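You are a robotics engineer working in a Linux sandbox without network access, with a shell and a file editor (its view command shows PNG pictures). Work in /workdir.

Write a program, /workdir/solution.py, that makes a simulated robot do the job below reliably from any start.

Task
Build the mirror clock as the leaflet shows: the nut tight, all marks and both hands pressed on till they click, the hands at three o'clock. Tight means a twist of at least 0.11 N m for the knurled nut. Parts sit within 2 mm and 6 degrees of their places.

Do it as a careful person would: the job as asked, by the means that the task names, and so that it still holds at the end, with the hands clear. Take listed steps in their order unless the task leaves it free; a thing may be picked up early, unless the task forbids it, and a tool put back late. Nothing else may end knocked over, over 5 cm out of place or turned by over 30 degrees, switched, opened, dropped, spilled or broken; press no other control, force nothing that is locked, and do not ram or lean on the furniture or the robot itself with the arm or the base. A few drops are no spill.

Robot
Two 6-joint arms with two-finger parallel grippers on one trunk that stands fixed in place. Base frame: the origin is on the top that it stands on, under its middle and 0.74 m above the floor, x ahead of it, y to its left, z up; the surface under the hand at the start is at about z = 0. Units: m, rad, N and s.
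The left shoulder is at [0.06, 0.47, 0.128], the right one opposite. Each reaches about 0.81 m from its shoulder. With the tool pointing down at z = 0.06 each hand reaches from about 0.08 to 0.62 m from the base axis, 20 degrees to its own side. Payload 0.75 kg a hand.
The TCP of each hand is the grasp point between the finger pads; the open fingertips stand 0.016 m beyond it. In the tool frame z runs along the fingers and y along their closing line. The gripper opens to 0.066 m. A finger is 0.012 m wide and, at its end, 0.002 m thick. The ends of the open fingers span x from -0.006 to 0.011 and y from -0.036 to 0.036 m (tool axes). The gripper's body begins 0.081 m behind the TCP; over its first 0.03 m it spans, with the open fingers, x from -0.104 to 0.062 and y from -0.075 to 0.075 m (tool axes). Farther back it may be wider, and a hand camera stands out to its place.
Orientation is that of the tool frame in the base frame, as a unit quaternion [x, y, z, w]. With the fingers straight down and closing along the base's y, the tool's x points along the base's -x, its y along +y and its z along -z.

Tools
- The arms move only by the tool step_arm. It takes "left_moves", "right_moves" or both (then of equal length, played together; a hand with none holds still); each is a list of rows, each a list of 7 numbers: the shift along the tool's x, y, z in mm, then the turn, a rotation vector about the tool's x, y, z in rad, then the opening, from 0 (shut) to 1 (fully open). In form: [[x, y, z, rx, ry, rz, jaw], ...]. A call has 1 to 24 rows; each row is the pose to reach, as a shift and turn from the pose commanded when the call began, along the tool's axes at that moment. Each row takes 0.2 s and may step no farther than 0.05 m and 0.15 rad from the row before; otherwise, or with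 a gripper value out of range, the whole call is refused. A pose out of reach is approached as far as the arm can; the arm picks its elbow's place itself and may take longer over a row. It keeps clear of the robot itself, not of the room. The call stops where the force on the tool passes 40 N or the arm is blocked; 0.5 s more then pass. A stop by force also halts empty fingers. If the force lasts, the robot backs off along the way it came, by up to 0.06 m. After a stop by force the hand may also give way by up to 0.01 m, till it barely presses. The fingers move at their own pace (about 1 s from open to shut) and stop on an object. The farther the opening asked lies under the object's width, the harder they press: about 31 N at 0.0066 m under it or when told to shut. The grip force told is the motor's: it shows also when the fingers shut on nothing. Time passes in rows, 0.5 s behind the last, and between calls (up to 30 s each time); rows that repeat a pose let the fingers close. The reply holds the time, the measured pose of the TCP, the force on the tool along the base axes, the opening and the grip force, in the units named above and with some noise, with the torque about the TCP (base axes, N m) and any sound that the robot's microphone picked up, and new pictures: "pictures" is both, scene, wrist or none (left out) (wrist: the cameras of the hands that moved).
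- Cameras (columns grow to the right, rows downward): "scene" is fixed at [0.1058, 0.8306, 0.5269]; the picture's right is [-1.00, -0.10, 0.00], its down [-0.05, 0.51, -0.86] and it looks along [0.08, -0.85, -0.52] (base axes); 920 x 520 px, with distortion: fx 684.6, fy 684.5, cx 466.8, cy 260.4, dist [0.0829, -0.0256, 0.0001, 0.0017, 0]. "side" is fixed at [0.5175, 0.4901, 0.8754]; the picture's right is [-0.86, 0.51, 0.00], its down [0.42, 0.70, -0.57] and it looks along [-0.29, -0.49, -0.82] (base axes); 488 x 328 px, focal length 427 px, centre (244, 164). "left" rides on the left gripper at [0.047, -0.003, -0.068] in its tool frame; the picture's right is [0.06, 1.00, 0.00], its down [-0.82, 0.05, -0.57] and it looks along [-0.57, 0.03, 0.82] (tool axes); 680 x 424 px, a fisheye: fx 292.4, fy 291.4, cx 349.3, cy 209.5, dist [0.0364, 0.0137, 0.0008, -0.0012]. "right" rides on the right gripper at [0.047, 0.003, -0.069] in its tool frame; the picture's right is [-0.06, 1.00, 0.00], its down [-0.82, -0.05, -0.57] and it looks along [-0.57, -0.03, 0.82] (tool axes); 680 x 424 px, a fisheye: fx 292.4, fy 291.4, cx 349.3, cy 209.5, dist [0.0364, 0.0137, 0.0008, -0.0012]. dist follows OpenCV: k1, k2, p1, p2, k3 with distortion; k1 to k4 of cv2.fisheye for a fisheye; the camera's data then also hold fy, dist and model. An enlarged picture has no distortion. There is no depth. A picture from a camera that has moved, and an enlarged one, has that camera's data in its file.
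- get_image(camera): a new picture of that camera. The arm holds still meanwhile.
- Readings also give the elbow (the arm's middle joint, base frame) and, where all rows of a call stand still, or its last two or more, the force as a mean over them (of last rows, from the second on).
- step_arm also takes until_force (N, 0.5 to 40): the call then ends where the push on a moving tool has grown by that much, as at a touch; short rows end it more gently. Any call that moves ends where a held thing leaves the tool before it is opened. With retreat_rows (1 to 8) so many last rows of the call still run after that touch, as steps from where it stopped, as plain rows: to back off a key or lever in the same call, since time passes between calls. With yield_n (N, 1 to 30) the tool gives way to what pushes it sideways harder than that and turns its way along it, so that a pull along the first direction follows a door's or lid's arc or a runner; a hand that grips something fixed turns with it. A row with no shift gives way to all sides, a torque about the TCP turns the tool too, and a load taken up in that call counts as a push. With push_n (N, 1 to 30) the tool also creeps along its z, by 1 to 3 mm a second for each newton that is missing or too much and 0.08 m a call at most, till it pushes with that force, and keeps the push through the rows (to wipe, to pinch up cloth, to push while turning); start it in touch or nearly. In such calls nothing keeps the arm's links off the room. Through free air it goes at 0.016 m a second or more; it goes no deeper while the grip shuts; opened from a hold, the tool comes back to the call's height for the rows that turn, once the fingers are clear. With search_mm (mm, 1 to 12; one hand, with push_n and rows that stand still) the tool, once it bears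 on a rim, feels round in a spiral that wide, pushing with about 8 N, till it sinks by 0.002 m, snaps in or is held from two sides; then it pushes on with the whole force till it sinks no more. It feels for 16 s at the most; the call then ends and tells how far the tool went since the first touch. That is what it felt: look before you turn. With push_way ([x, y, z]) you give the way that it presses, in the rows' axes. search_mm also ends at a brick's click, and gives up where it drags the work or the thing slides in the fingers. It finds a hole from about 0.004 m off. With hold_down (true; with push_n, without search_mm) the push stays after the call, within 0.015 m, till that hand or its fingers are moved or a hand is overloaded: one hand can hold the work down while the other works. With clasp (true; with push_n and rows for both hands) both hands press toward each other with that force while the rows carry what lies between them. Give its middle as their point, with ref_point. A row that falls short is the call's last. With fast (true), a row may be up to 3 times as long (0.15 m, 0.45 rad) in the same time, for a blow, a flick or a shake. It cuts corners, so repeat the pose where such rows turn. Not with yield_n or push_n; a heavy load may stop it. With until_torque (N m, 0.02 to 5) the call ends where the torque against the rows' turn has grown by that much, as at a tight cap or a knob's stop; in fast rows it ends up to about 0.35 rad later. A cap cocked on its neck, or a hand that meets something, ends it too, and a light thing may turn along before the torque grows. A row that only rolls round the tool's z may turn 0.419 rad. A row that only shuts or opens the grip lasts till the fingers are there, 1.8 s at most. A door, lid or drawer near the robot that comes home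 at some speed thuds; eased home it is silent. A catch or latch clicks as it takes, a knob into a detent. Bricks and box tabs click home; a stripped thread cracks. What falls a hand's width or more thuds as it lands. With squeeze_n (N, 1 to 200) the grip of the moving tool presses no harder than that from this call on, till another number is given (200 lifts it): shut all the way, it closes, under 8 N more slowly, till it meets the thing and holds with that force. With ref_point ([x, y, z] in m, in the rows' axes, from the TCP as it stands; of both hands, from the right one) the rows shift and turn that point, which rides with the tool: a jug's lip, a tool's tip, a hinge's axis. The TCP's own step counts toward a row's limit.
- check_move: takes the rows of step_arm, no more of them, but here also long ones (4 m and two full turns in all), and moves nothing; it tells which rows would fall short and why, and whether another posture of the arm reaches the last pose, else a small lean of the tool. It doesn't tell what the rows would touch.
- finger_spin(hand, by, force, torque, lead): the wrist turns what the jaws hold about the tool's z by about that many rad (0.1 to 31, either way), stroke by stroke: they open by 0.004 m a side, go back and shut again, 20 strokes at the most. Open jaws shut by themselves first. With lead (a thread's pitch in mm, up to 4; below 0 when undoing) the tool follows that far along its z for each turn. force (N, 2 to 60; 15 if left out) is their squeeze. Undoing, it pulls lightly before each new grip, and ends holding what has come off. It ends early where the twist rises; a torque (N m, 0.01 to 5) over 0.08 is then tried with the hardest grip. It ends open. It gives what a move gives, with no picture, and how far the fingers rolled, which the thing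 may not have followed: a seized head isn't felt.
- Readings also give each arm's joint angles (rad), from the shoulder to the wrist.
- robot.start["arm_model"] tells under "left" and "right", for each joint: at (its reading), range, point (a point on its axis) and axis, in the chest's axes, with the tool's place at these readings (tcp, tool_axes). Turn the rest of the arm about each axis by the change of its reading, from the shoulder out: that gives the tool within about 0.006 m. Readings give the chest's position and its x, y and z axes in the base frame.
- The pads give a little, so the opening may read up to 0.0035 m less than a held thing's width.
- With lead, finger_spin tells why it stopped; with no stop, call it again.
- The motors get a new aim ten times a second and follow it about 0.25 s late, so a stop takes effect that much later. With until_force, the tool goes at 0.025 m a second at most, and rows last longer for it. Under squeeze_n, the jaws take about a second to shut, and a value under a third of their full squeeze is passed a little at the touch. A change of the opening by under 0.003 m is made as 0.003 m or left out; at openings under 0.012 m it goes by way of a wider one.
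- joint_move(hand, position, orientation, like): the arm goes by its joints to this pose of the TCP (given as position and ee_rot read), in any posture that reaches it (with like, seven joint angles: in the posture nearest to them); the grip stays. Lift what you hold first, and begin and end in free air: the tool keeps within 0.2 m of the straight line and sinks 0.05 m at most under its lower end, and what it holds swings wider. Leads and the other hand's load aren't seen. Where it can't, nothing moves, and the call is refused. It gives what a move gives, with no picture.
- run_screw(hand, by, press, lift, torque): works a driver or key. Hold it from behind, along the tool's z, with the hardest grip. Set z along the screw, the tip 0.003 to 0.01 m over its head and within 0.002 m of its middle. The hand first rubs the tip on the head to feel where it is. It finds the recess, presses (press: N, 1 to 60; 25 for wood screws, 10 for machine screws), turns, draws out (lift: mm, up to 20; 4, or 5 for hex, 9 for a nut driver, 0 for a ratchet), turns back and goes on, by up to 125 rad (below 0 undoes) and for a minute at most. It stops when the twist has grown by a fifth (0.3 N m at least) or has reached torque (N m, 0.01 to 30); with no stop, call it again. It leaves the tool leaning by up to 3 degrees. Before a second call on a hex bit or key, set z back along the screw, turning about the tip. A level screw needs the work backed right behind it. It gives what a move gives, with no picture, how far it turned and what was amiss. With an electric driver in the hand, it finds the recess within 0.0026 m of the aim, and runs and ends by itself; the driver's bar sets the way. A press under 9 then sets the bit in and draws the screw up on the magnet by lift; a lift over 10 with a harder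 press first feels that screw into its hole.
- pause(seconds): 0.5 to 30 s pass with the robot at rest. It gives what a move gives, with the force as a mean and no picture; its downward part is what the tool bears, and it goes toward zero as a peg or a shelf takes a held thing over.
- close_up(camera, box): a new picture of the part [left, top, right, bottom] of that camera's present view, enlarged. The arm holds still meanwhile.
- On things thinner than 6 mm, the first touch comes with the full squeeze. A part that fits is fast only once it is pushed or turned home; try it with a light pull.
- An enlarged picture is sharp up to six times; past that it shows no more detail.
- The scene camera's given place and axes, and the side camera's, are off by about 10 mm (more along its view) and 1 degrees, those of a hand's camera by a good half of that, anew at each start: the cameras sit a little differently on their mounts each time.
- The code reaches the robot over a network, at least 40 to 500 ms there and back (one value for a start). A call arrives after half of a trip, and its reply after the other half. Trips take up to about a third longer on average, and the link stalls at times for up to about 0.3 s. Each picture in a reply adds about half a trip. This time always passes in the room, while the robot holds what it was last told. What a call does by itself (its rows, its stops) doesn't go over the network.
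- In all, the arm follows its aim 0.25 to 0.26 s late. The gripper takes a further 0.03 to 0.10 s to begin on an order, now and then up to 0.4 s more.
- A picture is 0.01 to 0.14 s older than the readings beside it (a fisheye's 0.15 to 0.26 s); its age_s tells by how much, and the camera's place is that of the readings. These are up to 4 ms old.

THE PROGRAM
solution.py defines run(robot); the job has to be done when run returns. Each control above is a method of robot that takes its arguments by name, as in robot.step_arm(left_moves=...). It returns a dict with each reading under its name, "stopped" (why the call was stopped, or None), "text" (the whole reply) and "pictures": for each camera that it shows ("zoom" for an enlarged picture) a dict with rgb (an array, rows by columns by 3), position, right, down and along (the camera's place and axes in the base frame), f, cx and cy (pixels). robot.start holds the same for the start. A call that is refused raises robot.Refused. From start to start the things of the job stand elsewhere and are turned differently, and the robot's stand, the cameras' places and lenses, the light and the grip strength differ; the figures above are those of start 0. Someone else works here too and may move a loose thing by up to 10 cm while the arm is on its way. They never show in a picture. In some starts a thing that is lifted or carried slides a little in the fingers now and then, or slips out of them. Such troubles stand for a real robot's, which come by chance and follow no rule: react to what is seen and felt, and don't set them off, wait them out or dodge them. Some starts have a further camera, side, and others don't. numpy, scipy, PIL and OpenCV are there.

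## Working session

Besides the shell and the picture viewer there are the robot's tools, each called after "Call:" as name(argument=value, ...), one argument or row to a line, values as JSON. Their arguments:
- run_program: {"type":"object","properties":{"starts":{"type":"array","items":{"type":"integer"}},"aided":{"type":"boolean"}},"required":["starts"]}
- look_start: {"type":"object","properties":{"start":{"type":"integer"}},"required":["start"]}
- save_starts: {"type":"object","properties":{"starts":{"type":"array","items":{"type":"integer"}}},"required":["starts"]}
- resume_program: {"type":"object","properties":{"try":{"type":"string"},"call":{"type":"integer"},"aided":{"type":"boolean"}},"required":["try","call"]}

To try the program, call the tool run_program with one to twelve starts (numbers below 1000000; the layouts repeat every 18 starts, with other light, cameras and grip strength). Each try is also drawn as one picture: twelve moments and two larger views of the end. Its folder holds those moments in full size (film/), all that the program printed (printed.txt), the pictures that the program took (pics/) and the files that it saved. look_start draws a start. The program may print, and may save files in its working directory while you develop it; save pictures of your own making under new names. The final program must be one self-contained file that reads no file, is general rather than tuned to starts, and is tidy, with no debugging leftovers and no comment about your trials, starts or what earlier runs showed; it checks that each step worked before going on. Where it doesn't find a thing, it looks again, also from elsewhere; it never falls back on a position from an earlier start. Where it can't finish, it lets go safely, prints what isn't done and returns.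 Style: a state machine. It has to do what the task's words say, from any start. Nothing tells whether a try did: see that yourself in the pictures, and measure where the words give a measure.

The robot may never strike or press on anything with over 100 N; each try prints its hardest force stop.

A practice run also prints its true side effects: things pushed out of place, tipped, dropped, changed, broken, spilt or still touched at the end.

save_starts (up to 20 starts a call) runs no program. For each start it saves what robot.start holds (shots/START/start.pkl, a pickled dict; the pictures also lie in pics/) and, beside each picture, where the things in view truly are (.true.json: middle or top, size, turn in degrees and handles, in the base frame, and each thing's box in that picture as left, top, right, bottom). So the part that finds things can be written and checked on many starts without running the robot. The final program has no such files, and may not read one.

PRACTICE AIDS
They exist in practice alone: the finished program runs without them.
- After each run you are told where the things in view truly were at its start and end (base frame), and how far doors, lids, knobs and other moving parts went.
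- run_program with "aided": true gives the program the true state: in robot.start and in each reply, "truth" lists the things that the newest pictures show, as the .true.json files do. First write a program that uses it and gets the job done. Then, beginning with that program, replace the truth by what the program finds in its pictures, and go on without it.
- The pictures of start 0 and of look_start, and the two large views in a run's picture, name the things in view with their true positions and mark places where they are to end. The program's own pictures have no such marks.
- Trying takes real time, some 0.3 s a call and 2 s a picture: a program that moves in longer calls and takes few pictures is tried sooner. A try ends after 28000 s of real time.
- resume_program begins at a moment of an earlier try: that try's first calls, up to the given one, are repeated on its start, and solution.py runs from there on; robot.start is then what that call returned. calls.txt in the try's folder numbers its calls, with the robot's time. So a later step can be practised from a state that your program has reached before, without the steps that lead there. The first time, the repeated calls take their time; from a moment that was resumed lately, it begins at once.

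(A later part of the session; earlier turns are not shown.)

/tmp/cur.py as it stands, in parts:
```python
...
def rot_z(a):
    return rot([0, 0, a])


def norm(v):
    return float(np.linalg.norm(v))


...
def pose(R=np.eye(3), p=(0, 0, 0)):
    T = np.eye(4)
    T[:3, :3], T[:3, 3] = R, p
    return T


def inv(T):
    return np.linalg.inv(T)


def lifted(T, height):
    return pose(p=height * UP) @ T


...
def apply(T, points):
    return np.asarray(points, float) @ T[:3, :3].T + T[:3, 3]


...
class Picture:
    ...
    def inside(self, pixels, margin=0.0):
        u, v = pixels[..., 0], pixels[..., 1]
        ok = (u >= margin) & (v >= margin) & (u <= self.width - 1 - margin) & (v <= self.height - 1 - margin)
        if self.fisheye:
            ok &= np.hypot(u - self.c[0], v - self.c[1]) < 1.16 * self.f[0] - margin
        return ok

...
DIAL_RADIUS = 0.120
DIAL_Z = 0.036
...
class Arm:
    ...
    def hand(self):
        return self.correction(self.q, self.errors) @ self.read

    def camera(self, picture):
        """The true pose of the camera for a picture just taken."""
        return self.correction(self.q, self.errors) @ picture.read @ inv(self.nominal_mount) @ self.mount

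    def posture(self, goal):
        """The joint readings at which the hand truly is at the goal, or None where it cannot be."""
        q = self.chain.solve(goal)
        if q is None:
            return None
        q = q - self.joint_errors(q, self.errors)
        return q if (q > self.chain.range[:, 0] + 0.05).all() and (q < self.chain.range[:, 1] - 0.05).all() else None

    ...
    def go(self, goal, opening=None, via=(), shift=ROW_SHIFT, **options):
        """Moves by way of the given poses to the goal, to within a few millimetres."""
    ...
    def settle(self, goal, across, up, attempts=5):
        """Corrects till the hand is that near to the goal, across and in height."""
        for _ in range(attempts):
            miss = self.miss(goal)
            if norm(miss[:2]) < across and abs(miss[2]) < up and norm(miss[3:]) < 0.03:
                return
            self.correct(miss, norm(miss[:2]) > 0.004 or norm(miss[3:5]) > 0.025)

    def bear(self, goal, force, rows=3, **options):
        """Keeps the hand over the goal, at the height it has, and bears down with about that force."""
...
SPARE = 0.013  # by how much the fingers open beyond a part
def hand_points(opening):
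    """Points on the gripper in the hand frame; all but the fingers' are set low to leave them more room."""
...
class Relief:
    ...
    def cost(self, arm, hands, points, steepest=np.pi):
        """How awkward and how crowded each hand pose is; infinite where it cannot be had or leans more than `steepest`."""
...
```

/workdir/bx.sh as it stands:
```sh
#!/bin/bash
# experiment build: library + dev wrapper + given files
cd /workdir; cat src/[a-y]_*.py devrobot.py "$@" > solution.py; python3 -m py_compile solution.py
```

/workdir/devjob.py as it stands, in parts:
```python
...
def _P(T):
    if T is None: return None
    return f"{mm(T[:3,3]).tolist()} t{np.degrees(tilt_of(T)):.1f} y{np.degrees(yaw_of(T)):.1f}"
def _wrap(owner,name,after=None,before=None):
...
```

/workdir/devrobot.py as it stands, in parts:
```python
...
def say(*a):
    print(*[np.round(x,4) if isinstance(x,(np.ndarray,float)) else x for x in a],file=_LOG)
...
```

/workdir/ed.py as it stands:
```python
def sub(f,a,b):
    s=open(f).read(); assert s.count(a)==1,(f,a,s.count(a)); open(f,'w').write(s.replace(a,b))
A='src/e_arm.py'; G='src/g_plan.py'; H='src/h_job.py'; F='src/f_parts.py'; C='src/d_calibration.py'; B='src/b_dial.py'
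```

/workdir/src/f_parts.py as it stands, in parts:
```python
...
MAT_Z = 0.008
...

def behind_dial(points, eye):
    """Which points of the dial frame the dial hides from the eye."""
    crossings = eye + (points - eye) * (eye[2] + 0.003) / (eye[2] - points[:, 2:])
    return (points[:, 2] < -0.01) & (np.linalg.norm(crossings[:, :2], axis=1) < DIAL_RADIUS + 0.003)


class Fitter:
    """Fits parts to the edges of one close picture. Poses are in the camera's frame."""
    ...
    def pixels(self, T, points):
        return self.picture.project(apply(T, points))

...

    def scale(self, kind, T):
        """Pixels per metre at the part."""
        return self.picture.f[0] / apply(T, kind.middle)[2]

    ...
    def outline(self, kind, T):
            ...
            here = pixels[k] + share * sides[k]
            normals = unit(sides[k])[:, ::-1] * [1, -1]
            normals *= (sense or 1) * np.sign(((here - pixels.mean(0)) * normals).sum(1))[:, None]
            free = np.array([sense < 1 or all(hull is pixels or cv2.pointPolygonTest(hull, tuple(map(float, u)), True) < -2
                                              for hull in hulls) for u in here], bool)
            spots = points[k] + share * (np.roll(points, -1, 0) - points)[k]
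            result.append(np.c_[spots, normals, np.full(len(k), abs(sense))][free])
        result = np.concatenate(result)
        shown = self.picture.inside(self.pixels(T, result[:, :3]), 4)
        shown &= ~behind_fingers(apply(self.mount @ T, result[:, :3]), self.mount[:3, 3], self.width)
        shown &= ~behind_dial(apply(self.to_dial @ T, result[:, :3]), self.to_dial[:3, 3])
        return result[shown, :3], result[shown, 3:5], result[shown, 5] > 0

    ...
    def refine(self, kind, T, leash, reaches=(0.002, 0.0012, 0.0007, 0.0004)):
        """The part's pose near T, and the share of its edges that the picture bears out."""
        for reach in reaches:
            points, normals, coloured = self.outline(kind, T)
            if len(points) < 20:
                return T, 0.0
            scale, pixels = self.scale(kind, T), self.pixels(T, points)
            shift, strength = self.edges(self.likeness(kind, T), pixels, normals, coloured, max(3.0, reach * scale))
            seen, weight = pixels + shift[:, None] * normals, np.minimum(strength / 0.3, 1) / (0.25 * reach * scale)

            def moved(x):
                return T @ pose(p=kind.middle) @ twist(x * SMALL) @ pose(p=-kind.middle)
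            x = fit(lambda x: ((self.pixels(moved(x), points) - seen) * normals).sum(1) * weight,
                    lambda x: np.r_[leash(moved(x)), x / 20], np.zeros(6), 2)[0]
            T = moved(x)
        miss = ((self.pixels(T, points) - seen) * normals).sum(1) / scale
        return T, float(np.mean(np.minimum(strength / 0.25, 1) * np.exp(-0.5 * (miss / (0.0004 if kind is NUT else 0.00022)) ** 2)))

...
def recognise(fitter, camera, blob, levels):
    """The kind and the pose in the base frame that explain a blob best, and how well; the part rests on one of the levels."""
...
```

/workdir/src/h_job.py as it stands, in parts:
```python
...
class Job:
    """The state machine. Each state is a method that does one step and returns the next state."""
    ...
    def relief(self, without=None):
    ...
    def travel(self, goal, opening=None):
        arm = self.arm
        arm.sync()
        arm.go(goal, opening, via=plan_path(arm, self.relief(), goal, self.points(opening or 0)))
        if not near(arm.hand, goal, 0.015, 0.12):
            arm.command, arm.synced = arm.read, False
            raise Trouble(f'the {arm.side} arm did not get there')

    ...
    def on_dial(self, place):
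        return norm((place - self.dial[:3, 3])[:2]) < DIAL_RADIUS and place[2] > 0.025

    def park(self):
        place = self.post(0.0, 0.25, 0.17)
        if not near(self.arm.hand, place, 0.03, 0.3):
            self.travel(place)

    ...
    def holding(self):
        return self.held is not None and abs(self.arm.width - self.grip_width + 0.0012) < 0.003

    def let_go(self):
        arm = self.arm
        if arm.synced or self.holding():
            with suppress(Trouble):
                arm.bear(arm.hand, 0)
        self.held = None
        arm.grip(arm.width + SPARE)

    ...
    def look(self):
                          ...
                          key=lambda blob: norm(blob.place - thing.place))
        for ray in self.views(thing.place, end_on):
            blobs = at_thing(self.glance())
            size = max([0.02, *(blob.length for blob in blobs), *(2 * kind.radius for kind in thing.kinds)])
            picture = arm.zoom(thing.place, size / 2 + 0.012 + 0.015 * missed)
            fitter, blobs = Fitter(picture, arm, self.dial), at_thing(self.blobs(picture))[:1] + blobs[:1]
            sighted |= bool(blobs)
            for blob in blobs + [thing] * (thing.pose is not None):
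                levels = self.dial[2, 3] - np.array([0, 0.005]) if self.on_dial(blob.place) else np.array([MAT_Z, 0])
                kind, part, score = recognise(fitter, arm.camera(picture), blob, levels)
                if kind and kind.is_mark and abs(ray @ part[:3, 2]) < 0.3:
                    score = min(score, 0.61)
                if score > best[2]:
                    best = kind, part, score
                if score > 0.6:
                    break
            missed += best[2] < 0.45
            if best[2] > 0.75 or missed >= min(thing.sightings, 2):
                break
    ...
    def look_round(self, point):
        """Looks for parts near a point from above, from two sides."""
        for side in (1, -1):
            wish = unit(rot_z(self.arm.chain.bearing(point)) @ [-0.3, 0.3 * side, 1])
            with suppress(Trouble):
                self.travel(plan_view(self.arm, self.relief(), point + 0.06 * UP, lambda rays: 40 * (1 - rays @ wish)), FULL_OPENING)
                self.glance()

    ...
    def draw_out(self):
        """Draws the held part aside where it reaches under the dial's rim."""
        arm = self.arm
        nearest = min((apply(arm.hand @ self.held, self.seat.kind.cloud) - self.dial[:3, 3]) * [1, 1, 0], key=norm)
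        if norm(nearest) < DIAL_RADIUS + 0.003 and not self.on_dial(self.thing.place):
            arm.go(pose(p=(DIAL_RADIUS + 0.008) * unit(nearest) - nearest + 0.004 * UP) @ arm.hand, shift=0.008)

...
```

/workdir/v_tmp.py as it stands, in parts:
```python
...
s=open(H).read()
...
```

```bash
cd /workdir && for s in 51 54 57 55; do echo "#### $s"; grep -v '^  \[' runs/027_start$s/log.txt | grep -E '^(== |!!|DROP|recognise|TRUE|drawn|measure)' | cut -c1-170 | awk 'f||/DROP|drawn/{f=1;print}' | head -${N:-75}; done
```

```text
#### 51
drawn [298.5, 166.7, 13.2] t0.4 y70.3
== carry l hour hand t107 call72 w275
DROPPED at [258.9, -6.7, 90.7] t0.5 y-89.5
!! carry Trouble('dropped on purpose')
== recover l hour hand t114 call75 w296
== check l hour hand t116 call77 w303
measure hour hand s0.17 [257.7, -10.6, 59.7] t0.3 y-57.4 guess-off [-0.0, -0.0, 2.8, -0.8, 5.2, 564.9]
measure hour hand s0.22 [257.5, -10.8, 61.9] t0.4 y-74.8 guess-off [-0.1, -0.1, 5.3, -5.8, 3.9, 261.5]
measure hour hand s0.25 [258.5, -10.6, 56.8] t0.6 y-113.5 guess-off [0.1, 0.1, -0.1, -2.4, 9.9, -414.7]
measure hour hand s0.28 [257.3, -9.3, 76.5] t0.2 y-105.9 guess-off [-0.1, 0.0, 20.1, 0.4, 1.5, -280.9]
TRUE centre rosette -23.0 knurled nut -49.0 minute hand -170.0
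!! check Trouble('the part is not seen on its seat')
== recover l hour hand t142 call94 w394
TRUE {'name': 'hour hand', 'centre': [0.288, 0.009, 0.041], 'size': [0.064, 0.017, 0.01], 'yaw': -56.0, 'tilt': 0, 'foot_top_z': [0.036, 0.046]}
== choose l hour hand t155 call102 w426
== look l hour hand t155 call102 w426 at [286.9, 8.6, 41.5]
recognise hour hand s0.81 [274.5, 29.2, 38.2] t0.4 y-56.3
== pick l hour hand t158 call106 w437
measure hour hand s0.91 [273.7, 30.5, 38.6] t0.8 y-56.2 guess-off [-1.5, 0.0, 0.4, 0.3, 8.1, 1.6]
drawn [274.3, 28.4, 42.8] t5.9 y-56.4
== carry l hour hand t170 call116 w465
DROPPED at [260.1, -10.8, 91.0] t6.7 y-89.2
!! carry Trouble('dropped on purpose')
== recover l hour hand t173 call118 w472
== check l hour hand t175 call120 w476
measure hour hand s0.19 [257.6, -10.5, 59.9] t0.4 y-56.9 guess-off [-0.0, 0.0, 2.9, -0.1, 5.5, 573.5]
measure hour hand s0.22 [257.7, -10.7, 59.4] t0.3 y-73.0 guess-off [-0.2, -0.0, 2.7, -1.3, 4.8, 293.2]
measure hour hand s0.24 [258.4, -10.5, 57.2] t0.3 y-111.2 guess-off [0.1, 0.1, 0.0, -5.7, 2.2, -374.6]
measure hour hand s0.28 [257.2, -9.5, 76.2] t0.6 y-107.1 guess-off [-0.1, -0.0, 19.8, -8.4, -4.2, -302.5]
TRUE centre rosette -23.0 knurled nut -49.0 minute hand -170.0
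!! check Trouble('the part is not seen on its seat')
== recover l hour hand t200 call137 w553
TRUE {'name': 'hour hand', 'centre': [0.286, 0.007, 0.041], 'size': [0.064, 0.017, 0.01], 'yaw': -58.0, 'tilt': 0, 'foot_top_z': [0.036, 0.046]}
== choose l hour hand t213 call145 w585
== look l hour hand t213 call145 w585 at [286.5, 7.4, 41.3]
recognise hour hand s0.83 [273.4, 27.3, 37.4] t0.3 y-57.8
== pick l hour hand t216 call149 w596
measure hour hand s0.90 [272.6, 28.5, 38.5] t0.7 y-57.8 guess-off [-1.4, 0.0, 1.1, -0.6, 6.4, 0.3]
drawn [273.1, 26.1, 42.2] t12.1 y-57.8
== carry l hour hand t227 call159 w623
measure hour hand s0.85 [260.3, -6.5, 86.0] t1.1 y-88.1 guess-off [0.3, 0.7, -0.9, 15.8, -7.0, 17.1]
== insert l hour hand t229 call163 w638
measure hour hand s0.78 [258.1, -8.5, 60.4] t0.7 y-89.3 guess-off [-0.2, -0.0, 0.5, 13.8, -9.6, 5.1]
== check l hour hand t246 call179 w710
measure hour hand s0.81 [257.5, -9.9, 58.6] t0.6 y-89.8 guess-off [-0.3, -0.0, 1.7, -9.8, 2.4, 0.6]
TRUE centre rosette -23.0 knurled nut -49.0 minute hand -170.0
== press l hour hand t248 call183 w720
== check l hour hand t262 call194 w779
measure hour hand s0.86 [257.6, -9.8, 58.3] t1.0 y-89.6 guess-off [-0.5, 0.0, 1.1, -11.8, 13.5, 3.6]
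TRUE centre rosette -23.0 knurled nut -49.0 minute hand -170.0
== choose l hour hand t264 call198 w790
== look l minute hand t264 call198 w790 at [9.0, 161.2, 14.0]
recognise yellow mark s0.97 [8.9, 161.6, 1.3] t0.1 y-0.5
== choose l minute hand t272 call203 w814
== look l minute hand t272 call203 w814 at [218.2, 159.2, 14.0]
recognise yellow mark s0.98 [221.2, 161.8, 9.6] t0.1 y-3.7
== choose l minute hand t277 call207 w831
== look r minute hand t283 call208 w841 at [342.1, -214.7, 14.0]
recognise minute hand s0.90 [339.3, -200.3, 9.3] t0.1 y-79.9
== pick r minute hand t286 call212 w856
measure minute hand s0.98 [340.5, -199.5, 11.2] t1.2 y-79.7 guess-off [-0.5, 1.3, 1.9, -2.7, -18.8, 4.0]
drawn [339.3, -200.3, 14.3] t0.1 y-79.6
== carry r minute hand t301 call222 w890
DROPPED at [280.9, -44.0, 89.7] t1.0 y-13.2
!! carry Trouble('dropped on purpose')
== recover r minute hand t306 call224 w911
== check r minute hand t308 call226 w915
measure minute hand s0.46 [257.2, -10.6, 58.2] t1.0 y-15.2 guess-off [-0.5, -0.0, -9.8, -13.8, 10.8, -268.1]
measure minute hand s0.20 [257.7, -10.8, 65.9] t0.9 y13.2 guess-off [-0.2, -0.2, -1.9, -8.2, 7.6, 226.8]
measure minute hand s0.27 [257.8, -10.8, 78.3] t0.2 y-6.9 guess-off [-0.0, -0.2, 10.6, -2.8, 0.1, -124.9]
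measure minute hand s0.29 [257.4, -11.2, 65.1] t0.9 y28.8 guess-off [-0.2, -0.0, -2.0, -8.3, 11.4, 498.9]
TRUE centre rosette -23.0 knurled nut -49.0 minute hand -128.0
!! check Trouble('the part is not seen on its seat')
== recover r minute hand t335 call243 w1008
TRUE {'name': 'minute hand', 'centre': [0.337, -0.118, 0.043], 'size': [0.017, 0.088, 0.013], 'yaw': -128.0, 'tilt': 0, 'foot_top_z': [0.036, 0.049]}
#### 54
drawn [387.7, 135.8, 13.7] t6.1 y-33.6
== carry l hour hand t109 call72 w281
DROPPED at [371.6, 99.2, 94.0] t6.3 y-1.2
!! carry Trouble('dropped on purpose')
== recover l hour hand t112 call74 w291
TRUE {'name': 'hour hand', 'centre': [0.372, 0.148, 0.013], 'size': [0.064, 0.017, 0.01], 'yaw': 146.0, 'tilt': 0, 'foot_top_z': [0.008, 0.018]}
== choose l hour hand t123 call82 w329
== look l hour hand t123 call82 w329 at [369.4, 147.8, 14.0]
recognise hour hand s0.83 [388.5, 134.8, 9.8] t0.2 y145.8
== pick l hour hand t126 call86 w343
measure hour hand s0.87 [388.3, 134.7, 10.1] t0.7 y145.5 guess-off [0.1, 0.2, 0.3, 11.4, -5.8, -3.6]
drawn [389.1, 134.0, 13.7] t5.5 y-34.6
== carry l hour hand t137 call95 w372
DROPPED at [376.9, 106.7, 93.0] t5.5 y-9.6
!! carry Trouble('dropped on purpose')
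== recover l hour hand t140 call97 w380
TRUE {'name': 'hour hand', 'centre': [0.372, 0.149, 0.013], 'size': [0.064, 0.017, 0.01], 'yaw': 146.0, 'tilt': 0, 'foot_top_z': [0.008, 0.018]}
== choose l hour hand t151 call105 w407
== look l hour hand t151 call105 w407 at [369.1, 149.1, 14.0]
recognise hour hand s0.84 [388.0, 136.3, 9.6] t0.1 y146.1
== pick l hour hand t154 call109 w418
measure hour hand s0.88 [387.9, 136.0, 10.2] t0.6 y146.0 guess-off [-0.1, 0.2, 0.6, 9.7, -3.8, -2.9]
drawn [387.7, 136.3, 13.2] t5.5 y-34.1
== carry l hour hand t165 call118 w449
measure hour hand s0.77 [301.2, -7.4, 88.6] t5.6 y-75.5 guess-off [0.7, -0.1, -0.0, -25.9, -92.3, 255.9]
measure hour hand s0.76 [302.1, -5.8, 87.1] t1.0 y-89.6 guess-off [-0.1, -0.1, -0.2, -15.2, 4.8, 1.9]
== insert l hour hand t174 call126 w492
measure hour hand s0.77 [301.1, -7.5, 60.5] t3.6 y-84.0 guess-off [0.7, -0.1, 0.6, -2.6, -54.6, 110.8]
== check l hour hand t197 call144 w593
measure hour hand s0.74 [302.1, -7.8, 58.1] t0.1 y-88.3 guess-off [-0.3, 0.1, 0.3, -2.1, 3.0, 31.0]
TRUE centre rosette -49.0 knurled nut 102.0 minute hand 155.0
== choose l hour hand t202 call148 w614
== look r minute hand t210 call149 w628 at [393.5, -248.1, 14.0]
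recognise minute hand s0.93 [409.7, -217.3, 9.3] t0.2 y-114.9
== pick r minute hand t213 call153 w643
measure minute hand s0.99 [409.1, -217.4, 10.2] t0.9 y-114.8 guess-off [0.3, -0.5, 0.8, 3.9, -11.9, 3.2]
drawn [408.5, -217.1, 13.8] t0.1 y-114.5
== carry r minute hand t228 call162 w677
DROPPED at [366.7, -102.0, 91.1] t0.2 y-52.7
!! carry Trouble('dropped on purpose')
== recover r minute hand t233 call164 w692
TRUE {'name': 'minute hand', 'centre': [0.401, -0.183, 0.015], 'size': [0.017, 0.088, 0.013], 'yaw': -167.0, 'tilt': 0, 'foot_top_z': [0.008, 0.021]}
== choose r minute hand t243 call172 w722
== look r minute hand t243 call172 w722 at [397.2, -183.1, 14.0]
recognise minute hand s0.91 [388.0, -149.4, 8.9] t0.1 y-77.3
== pick r minute hand t247 call176 w737
measure minute hand s0.99 [387.9, -149.5, 10.3] t0.8 y-77.2 guess-off [0.1, -0.1, 1.4, -4.0, -13.1, 2.0]
drawn [386.6, -149.3, 13.5] t0.3 y-77.0
== carry r minute hand t261 call185 w775
DROPPED at [321.6, -34.6, 88.0] t0.8 y-14.7
!! carry Trouble('dropped on purpose')
== recover r minute hand t266 call187 w790
== check r minute hand t268 call189 w795
measure minute hand s0.31 [302.0, -8.8, 65.9] t0.6 y-19.4 guess-off [-0.3, 0.1, -1.7, 1.8, 10.7, -337.3]
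measure minute hand s0.23 [301.8, -9.2, 65.8] t0.8 y31.5 guess-off [-0.3, -0.3, -1.7, -8.3, 9.9, 549.9]
measure minute hand s0.31 [302.1, -9.3, 65.6] t0.7 y-1.7 guess-off [0.1, 0.3, -1.8, 12.0, -3.9, -29.0]
measure minute hand s0.44 [302.1, -9.3, 58.3] t0.2 y4.0 guess-off [0.3, 0.1, -9.5, 3.4, 4.2, 71.5]
TRUE centre rosette -49.0 knurled nut 102.0 minute hand -128.0
!! check Trouble('the part is not seen on its seat')
== recover r minute hand t295 call205 w886
TRUE {'name': 'minute hand', 'centre': [0.386, -0.103, 0.043], 'size': [0.017, 0.088, 0.013], 'yaw': -128.0, 'tilt': 0, 'foot_top_z': [0.036, 0.049]}
== choose r minute hand t310 call213 w917
== look r minute hand t310 call213 w917 at [379.7, -102.0, 42.4]
recognise minute hand s0.63 [368.7, -80.3, 9.5] t0.1 y-38.6
recognise minute hand s0.72 [377.5, -105.4, 1.7] t0.1 y-38.5
== pick r minute hand t337 call230 w998
measure minute hand s0.49 [375.4, -107.5, 1.3] t0.0 y-35.7 guess-off [-0.3, -3.0, -0.5, -0.3, 0.1, 48.2]
== look r minute hand t343 call234 w1015 at [405.6, -127.8, 8.2]
recognise minute hand s0.64 [366.9, -73.4, 10.2] t0.1 y-38.8
recognise minute hand s0.14 [428.1, -147.0, 10.2] t0.1 y140.9
recognise minute hand s0.32 [421.7, -151.8, 0.7] t0.0 y137.8
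recognise minute hand s0.09 [373.5, -109.0, 7.7] t0.0 y-20.0
== pick r minute hand t369 call251 w1093
measure minute hand s0.00 [366.9, -73.4, 10.2] t0.1 y-38.8 guess-off [-0.0, 0.0, 0.0, -0.0, 0.0, 0.0]
== look r minute hand t374 call255 w1107 at [395.0, -95.9, 16.7]
#### 57
drawn [310.9, 136.5, 13.8] t0.7 y105.9
== carry l hour hand t109 call71 w281
DROPPED at [310.1, 127.0, 90.8] t0.7 y90.6
!! carry Trouble('dropped on purpose')
== recover l hour hand t112 call73 w289
TRUE {'name': 'hour hand', 'centre': [0.299, 0.163, 0.013], 'size': [0.064, 0.017, 0.01], 'yaw': 105.0, 'tilt': 0, 'foot_top_z': [0.008, 0.018]}
== choose l hour hand t126 call82 w329
== look l hour hand t126 call82 w329 at [302.0, 162.9, 14.0]
recognise hour hand s0.85 [307.8, 139.6, 8.7] t0.2 y105.0
== pick l hour hand t130 call86 w340
measure hour hand s0.88 [307.5, 139.3, 10.6] t0.3 y105.2 guess-off [-0.2, 0.3, 1.8, -3.8, -5.4, 3.1]
drawn [308.2, 138.1, 14.8] t0.2 y105.4
== carry l hour hand t147 call98 w378
DROPPED at [293.7, 69.1, 92.1] t0.2 y11.7
!! carry Trouble('dropped on purpose')
== recover l hour hand t151 call100 w389
TRUE {'name': 'hour hand', 'centre': [0.294, 0.129, 0.01], 'size': [0.064, 0.017, 0.01], 'yaw': 5.0, 'tilt': 170, 'foot_top_z': [0.0, 0.021]}
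== choose l hour hand t163 call108 w421
== look l hour hand t163 call108 w421 at [295.8, 129.7, 14.0]
recognise hour hand s0.54 [274.8, 121.3, 6.4] t0.1 y8.6
recognise hour hand s0.54 [274.7, 121.3, 6.6] t0.2 y8.7
recognise hour hand s0.47 [280.4, 130.9, 0.9] t0.2 y3.1
recognise hour hand s0.47 [280.4, 130.9, 0.9] t0.2 y3.1
recognise hour hand s0.54 [273.0, 126.9, 16.7] t13.4 y3.9
recognise hour hand s0.54 [273.1, 126.9, 16.8] t13.7 y4.0
recognise hour hand s0.46 [272.0, 138.1, 0.5] t0.1 y-1.4
== choose l hour hand t196 call126 w512
== look l hour hand t196 call126 w512 at [294.1, 129.2, 14.0]
recognise hour hand s0.55 [274.9, 121.5, 6.4] t0.1 y8.7
recognise hour hand s0.55 [274.9, 121.5, 6.4] t0.1 y8.7
recognise hour hand s0.47 [280.5, 131.1, 1.1] t0.1 y3.2
recognise hour hand s0.47 [280.5, 131.1, 1.1] t0.1 y3.2
recognise hour hand s0.54 [273.1, 126.9, 17.0] t14.2 y4.0
recognise hour hand s0.54 [273.1, 126.9, 17.0] t14.2 y4.0
recognise hour hand s0.46 [272.2, 134.5, 5.6] t0.1 y-2.0
== choose l hour hand t232 call145 w606
== survey l hour hand t232 call145 w606
== choose r hour hand t271 call171 w708
== look l hour hand t275 call172 w715 at [294.5, 124.9, 14.0]
recognise hour hand s0.53 [274.9, 121.4, 6.7] t0.1 y8.8
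recognise hour hand s0.53 [274.9, 121.5, 6.7] t0.1 y8.8
recognise hour hand s0.49 [280.4, 131.7, 0.9] t0.1 y2.3
recognise hour hand s0.49 [280.4, 131.7, 0.9] t0.1 y2.3
recognise hour hand s0.56 [273.2, 126.8, 16.8] t13.6 y3.9
recognise hour hand s0.55 [273.2, 126.8, 16.8] t13.5 y3.9
recognise hour hand s0.45 [272.0, 138.0, 0.9] t0.0 y-1.7
== choose l hour hand t308 call190 w816
== look l hour hand t308 call190 w816 at [294.6, 129.7, 14.0]
recognise hour hand s0.54 [274.9, 121.3, 6.4] t0.1 y8.7
recognise hour hand s0.54 [274.9, 121.3, 6.4] t0.1 y8.7
recognise hour hand s0.46 [280.5, 130.9, 1.1] t0.1 y3.1
recognise hour hand s0.46 [280.5, 130.9, 1.1] t0.1 y3.1
recognise hour hand s0.55 [273.4, 126.8, 16.9] t13.7 y4.1
recognise hour hand s0.55 [273.4, 126.8, 16.9] t13.7 y4.1
recognise hour hand s0.47 [272.2, 134.4, 5.7] t0.1 y-1.9
== choose l hour hand t346 call209 w918
== survey l hour hand t346 call209 w918
== choose r hour hand t397 call237 w1051
== look l hour hand t403 call238 w1062 at [295.7, 130.0, 14.0]
recognise hour hand s0.54 [274.9, 121.6, 5.8] t0.1 y8.5
recognise hour hand s0.54 [274.7, 121.7, 6.2] t0.2 y8.7
recognise hour hand s0.46 [280.1, 130.8, 1.0] t0.1 y3.2
recognise hour hand s0.46 [280.1, 130.8, 1.0] t0.1 y3.2
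recognise hour hand s0.55 [273.5, 126.9, 16.9] t13.8 y4.0
recognise hour hand s0.55 [273.5, 126.9, 16.9] t13.7 y4.0
recognise hour hand s0.46 [271.9, 137.7, 0.9] t0.1 y-1.4
== choose l hour hand t434 call256 w1150
== look l hour hand t434 call256 w1150 at [294.2, 127.5, 14.0]
recognise hour hand s0.53 [275.1, 121.6, 6.4] t0.1 y8.6
recognise hour hand s0.53 [275.1, 121.6, 6.4] t0.1 y8.6
recognise hour hand s0.48 [280.4, 131.2, 0.9] t0.2 y2.9
recognise hour hand s0.48 [280.4, 131.2, 0.9] t0.2 y2.9
recognise hour hand s0.56 [273.2, 126.7, 16.8] t14.4 y3.9
recognise hour hand s0.57 [273.2, 126.7, 16.9] t14.5 y3.9
recognise hour hand s0.45 [272.1, 138.0, 1.1] t0.0 y-1.7
#### 55
drawn [317.6, 171.5, 14.6] t0.2 y-135.8
== carry l hour hand t136 call73 w362
measure hour hand s0.82 [214.2, -10.5, 88.7] t0.3 y-90.0 guess-off [0.3, 0.5, 0.9, 5.9, 2.2, 7.8]
== insert l hour hand t140 call77 w391
measure hour hand s0.80 [214.3, -10.2, 60.0] t0.8 y-90.2 guess-off [-0.0, -0.1, 0.3, -2.2, 11.7, -2.8]
== check l hour hand t160 call90 w464
measure hour hand s0.87 [214.5, -10.1, 58.5] t0.9 y-90.3 guess-off [-0.5, 0.1, 1.2, -9.3, 12.7, 2.4]
TRUE centre rosette 59.0 knurled nut 86.0 minute hand -147.0
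== choose l hour hand t162 call94 w477
== look r minute hand t170 call95 w490 at [310.0, -194.0, 14.0]
recognise minute hand s0.89 [293.1, -163.4, 9.0] t0.1 y-57.9
== pick r minute hand t174 call99 w509
measure minute hand s0.99 [293.2, -162.7, 9.9] t0.4 y-57.8 guess-off [-0.5, 0.4, 0.9, -0.1, -6.0, 1.4]
drawn [293.6, -163.2, 13.8] t0.1 y-57.8
== carry r minute hand t191 call108 w548
measure minute hand s0.87 [215.3, -10.0, 86.9] t0.6 y-1.0 guess-off [1.7, 0.2, -1.3, -10.0, -5.1, -5.4]
== insert r minute hand t194 call112 w573
measure minute hand s0.88 [213.4, -11.9, 69.0] t0.5 y-0.3 guess-off [-0.4, -0.4, 0.2, 4.3, -6.0, 0.3]
== check r minute hand t214 call124 w652
measure minute hand s0.80 [213.8, -12.0, 69.0] t2.0 y-2.1 guess-off [-0.4, 0.1, 1.5, 2.5, 33.7, -27.5]
TRUE centre rosette 59.0 knurled nut 86.0 minute hand -90.0
== press r minute hand t217 call128 w668
== check r minute hand t240 call140 w736
measure minute hand s0.97 [213.7, -12.0, 67.1] t1.4 y0.4 guess-off [-0.5, 0.1, -0.4, -9.9, 20.7, 15.9]
TRUE centre rosette 59.0 knurled nut 86.0 minute hand -90.0
== choose r minute hand t243 call144 w755
== finish r minute hand t243 call144 w755
```

```bash
cd /workdir && python3 - <<'E'
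from ed import *
sub(H,'''                levels = self.dial[2, 3] - np.array([0, 0.005]) if self.on_dial(blob.place) else np.array([MAT_Z, 0])
                kind, part, score = recognise(fitter, arm.camera(picture), blob, levels)
''','''                kind, part, score = recognise(fitter, arm.camera(picture), blob, self.levels(blob))
''')
sub(H,'''    def park(self):
''','''    def levels(self, blob):
        """The heights at which a part that is seen there may rest. A hand may lie on the dial and reach out over its rim."""
        face = self.dial[2, 3]
        if self.on_dial(blob.place):
            return np.array([face, face - 0.005])
        return np.array([MAT_Z, 0] + [face] * any(kind.is_hand for kind in blob.kinds))

    def park(self):
''')
sub(H,"if norm(nearest) < DIAL_RADIUS + 0.003 and not self.on_dial(self.thing.place):","if norm(nearest) < DIAL_RADIUS + 0.003 and self.thing.place[2] < self.dial[2, 3] - 0.01:")
E
grep -v '^  \[' runs/027_start51/log.txt | grep -E '^(== |!!|DROP|recognise|TRUE|drawn|measure)' | cut -c1-170 | awk 'f||/minute hand., .centre/{f=1;print}' | head -50; grep -n "stopped" runs/027_start51/log.txt | cut -c1-250 | head
```

```text
TRUE {'name': 'minute hand', 'centre': [0.337, -0.118, 0.043], 'size': [0.017, 0.088, 0.013], 'yaw': -128.0, 'tilt': 0, 'foot_top_z': [0.036, 0.049]}
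== choose r minute hand t348 call251 w1037
== look r minute hand t348 call252 w1038 at [166.9, -299.4, 14.0]
recognise yellow mark s0.97 [168.3, -301.1, 8.5] t0.1 y-2.8
== choose r minute hand t353 call257 w1051
== look r minute hand t353 call258 w1054 at [213.3, -270.2, 14.0]
recognise yellow mark s0.97 [210.0, -272.1, 8.9] t0.2 y-1.8
== choose r minute hand t357 call263 w1067
== look r minute hand t357 call263 w1067 at [275.8, -265.8, 14.0]
recognise nut s0.84 [274.5, -264.5, 9.3] t0.2 y2.0
== choose r minute hand t362 call267 w1081
== look r minute hand t362 call267 w1081 at [312.5, -99.0, 41.6]
== choose r minute hand t367 call271 w1094
== look r minute hand t367 call271 w1094 at [344.1, -114.3, 14.0]
recognise minute hand s0.72 [323.8, -93.8, 9.9] t0.1 y-37.8
recognise minute hand s0.67 [316.1, -113.4, 0.0] t0.0 y-37.8
== pick r minute hand t394 call289 w1169
measure minute hand s0.12 [324.1, -93.7, 10.0] t0.1 y-37.6 guess-off [0.1, 0.4, 0.2, 0.1, -0.1, 4.1]
== look r minute hand t404 call294 w1193 at [352.2, -115.9, 16.4]
recognise minute hand s0.66 [322.8, -94.2, 10.4] t0.1 y-37.9
recognise minute hand s0.17 [370.0, -131.8, 7.9] t0.0 y143.9
recognise minute hand s0.63 [313.4, -112.3, 0.1] t0.0 y-38.1
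recognise minute hand s0.11 [370.1, -128.3, -0.1] t0.0 y154.0
== pick r minute hand t434 call312 w1270
measure minute hand s0.11 [322.8, -93.9, 10.1] t0.1 y-38.9 guess-off [-0.2, 0.2, -0.3, -0.0, 0.1, -18.5]
== look r minute hand t444 call317 w1293 at [351.2, -116.2, 16.9]
recognise minute hand s0.59 [322.6, -94.1, 10.1] t0.1 y-37.6
recognise minute hand s0.59 [322.6, -94.1, 10.2] t0.1 y-37.6
recognise minute hand s0.59 [322.6, -94.1, 10.2] t0.1 y-37.6
recognise minute hand s0.19 [369.0, -129.4, 8.1] t0.0 y148.5
recognise minute hand s0.67 [314.7, -112.9, 0.1] t0.0 y-37.9
recognise minute hand s0.10 [368.5, -129.8, -0.3] t0.0 y151.0
== pick r minute hand t475 call335 w1360
measure minute hand s0.51 [316.5, -111.5, 0.9] t0.0 y-35.0 guess-off [0.5, 2.2, 0.8, 0.4, -0.5, 50.0]
!! pick Trouble('the right arm was stopped (stopped in row 3 (right hand): the force on the tool passed its limit at 52 N (the readings are from after the stop); the comm
== recover r minute hand t490 call342 w1394
TRUE {'name': 'minute hand', 'centre': [0.337, -0.118, 0.043], 'size': [0.017, 0.088, 0.013], 'yaw': -128.0, 'tilt': 0, 'foot_top_z': [0.036, 0.049]}
== choose r minute hand t500 call351 w1417
== look r minute hand t500 call351 w1417 at [313.1, -124.2, 14.0]
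TRUE {'name': 'minute hand', 'centre': [0.337, -0.118, 0.043], 'size': [0.017, 0.088, 0.013], 'yaw': -128.0, 'tilt': 0, 'foot_top_z': [0.036, 0.049]}
== choose r minute hand t517 call365 w1453
== look r minute hand t517 call365 w1453 at [344.0, -136.4, 14.0]
recognise minute hand s0.72 [322.6, -88.7, 11.4] t21.9 y-49.1
recognise minute hand s0.71 [320.9, -107.4, 7.6] t0.0 y-37.9
== pick r minute hand t544 call383 w1516
measure minute hand s0.39 [317.2, -94.4, 12.3] t21.8 y-43.1 guess-off [1.2, -7.7, 1.5, 34.7, 12.5, 96.8]
== look r minute hand t555 call388 w1540 at [342.0, -113.4, 30.2]
recognise minute hand s0.69 [322.7, -94.9, 10.0] t0.1 y-37.8
recognise minute hand s0.30 [308.2, -81.4, 8.9] t0.0 y-45.5
recognise minute hand s0.63 [316.1, -111.3, -1.1] t0.0 y-37.9
518:  [342 step_ r t490 w1394 n3]  [ 322.2 -111.    51.5] F [1.5, 0.6, 2.4] w 0.0305 1.2 stopped in row 3 (right hand): the force on the tool passed its limit  
519:!! pick Trouble('the right arm was stopped (stopped in row 3 (right hand): the force on the tool passed its limit at 52 N (the readings are from after the stop); the commanded pose is now the measured one)')
520:minute hand, pick: the right arm was stopped (stopped in row 3 (right hand): the force on the tool passed its limit at 52 N (the readings are from after the stop); the commanded pose is now the measured one)
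678:  [463 step_ r t684 w1868 n2]  [ 320.5 -109.2   51.5] F [0.3, 1.6, 4.1] w 0.0305 2.2 stopped in row 2 (right hand): the force on the tool passed its limit  
679:!! pick Trouble('the right arm was stopped (stopped in row 2 (right hand): the force on the tool passed its limit at 47 N (the readings are from after the stop); the commanded pose is now the measured one)')
680:minute hand, pick: the right arm was stopped (stopped in row 2 (right hand): the force on the tool passed its limit at 47 N (the readings are from after the stop); the commanded pose is now the measured one)
776:  [537 step_ r t796 w2161 n3]  [ 319.2 -110.4   51.5] F [2.6, 3.2, 4.3] w 0.0308 2.2 stopped in row 3 (right hand): the force on the tool passed its limit  
777:!! pick Trouble('the right arm was stopped (stopped in row 3 (right hand): the force on the tool passed its limit at 40 N (the readings are from after the stop); the commanded pose is now the measured one)')
778:minute hand, pick: the right arm was stopped (stopped in row 3 (right hand): the force on the tool passed its limit at 40 N (the readings are from after the stop); the commanded pose is now the measured one)
```

```bash
cd /workdir && python3 - <<'E'
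from ed import *
sub(F,'''def behind_dial(points, eye):
    """Which points of the dial frame the dial hides from the eye."""
    crossings = eye + (points - eye) * (eye[2] + 0.003) / (eye[2] - points[:, 2:])
    return (points[:, 2] < -0.01) & (np.linalg.norm(crossings[:, :2], axis=1) < DIAL_RADIUS + 0.003)


''','')
sub(F,'''    def scale(self, kind, T):
''','''    def behind_dial(self, T, points):
        eye, points = self.to_dial[:3, 3], apply(self.to_dial @ T, points)
        crossings = eye + (points - eye) * (eye[2] + 0.003) / (eye[2] - points[..., 2:])
        return (points[..., 2] < -0.01) & (np.linalg.norm(crossings[..., :2], axis=-1) < DIAL_RADIUS + 0.003)

    def scale(self, kind, T):
''')
sub(F,'''        shown &= ~behind_dial(apply(self.to_dial @ T, result[:, :3]), self.to_dial[:3, 3])
''','')
sub(F,'''        shown = self.picture.inside(self.pixels(T, result[:, :3]), 4)
''','''        shown = self.picture.inside(self.pixels(T, result[:, :3]), 4) & ~self.behind_dial(T, result[:, :3])
''')
sub(F,"            if len(points) < 20:\n","            if len(points) < 20 or self.behind_dial(T, kind.middle):\n")
E
cat > o_x.py <<'E'
ONLY=lambda s:s.kind.is_hand
LIMIT=900
_init=Job.__init__
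def _init2(s,robot):
    _init(s,robot)
    k=int(round(robot.start['left_position'][0]*1e4))
    s.rng=np.random.RandomState(k); s.drops=Counter()
Job.__init__=_init2
_carry=Job.carry
def stage(s,under):
    arm,kind=s.arm,s.seat.kind
    rel=s.relief(); best=None
    for _ in range(300):
        if under:
            a=s.rng.uniform(-np.pi,np.pi); r=DIAL_RADIUS+s.rng.uniform(0.022,0.04); yaw=a+np.pi+s.rng.uniform(-.7,.7); z=MAT_Z
        else:
            a=np.pi/12+np.pi/6*s.rng.randint(12); r=0.097; yaw=a+s.rng.uniform(-.6,.6); z=DIAL_Z
        P=pose(rot_z(yaw),[s.dial[0,3]+r*np.cos(a),s.dial[1,3]+r*np.sin(a),z])
        if under and not(abs(np.sin(a))>.75): continue
        Hh=P@inv(s.held); back=pose(p=-0.055*P[:3,0]*under)
        pts=hand_points(arm.width+SPARE)
        c=rel.cost(arm,np.array([lifted(Hh,.002),lifted(back@Hh,.002)]),pts).sum()
        if any(norm((t.place-apply(X,p))[:2])<0.03 for t in s.things for X in (P,back@P) for p in kind.cloud[-12::3]): continue
        if c<25 and arm.posture(Hh) is not None and arm.posture(lifted(back@Hh,.03)) is not None: best=P,Hh,back; break
    if best is None: say('NOSTAGE'); return False
    P,Hh,back=best
    s.travel(lifted(back@Hh,0.045 if under else .015))
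    arm.go(lifted(back@Hh,0.006),shift=.012); arm.settle(lifted(back@Hh,0.005),.003,.002,2)
    if under: arm.go(lifted(Hh,.005),shift=.012)
    arm.bear(Hh,2); arm.bear(Hh,2)
    s.let_go(); arm.go(arm.hand@pose(p=[0,0,.04]),shift=.012)
    say('STAGED','under' if under else 'over',_P(P))
    return True
def carry(s):
    n=s.drops[s.seat.name]; s.drops[s.seat.name]+=1
    if n<2 and s.holding() and stage(s,n==0):
        s.tries.clear(); s.thing.place=s.arm.hand[:3,3]*[1,1,0]+[0,0,.014]
        s.look_round(s.thing.place+s.rng.uniform(-.03,.03,3)*[1,1,0])
        return s.choose
    return _carry(s)
Job.carry=carry
def _tr(s):
    t=s.robot.truth
    if not t: return ''
    t=t['things'] if isinstance(t,dict) else t
    return 'TRUE '+' | '.join(str({k:v for k,v in x.items() if k!='box'}) for x in t if s.seat.kind.name.split()[0] in x['name'])[:700]
_wrap(Job,'look_round',after=lambda r,s,*a:_tr(s))
_wrap(Job,'draw_out',after=lambda r,s:'drawn '+_P(s.arm.hand))
E
./bx.sh devjob.py o_x.py
```

```text
(no output)
```

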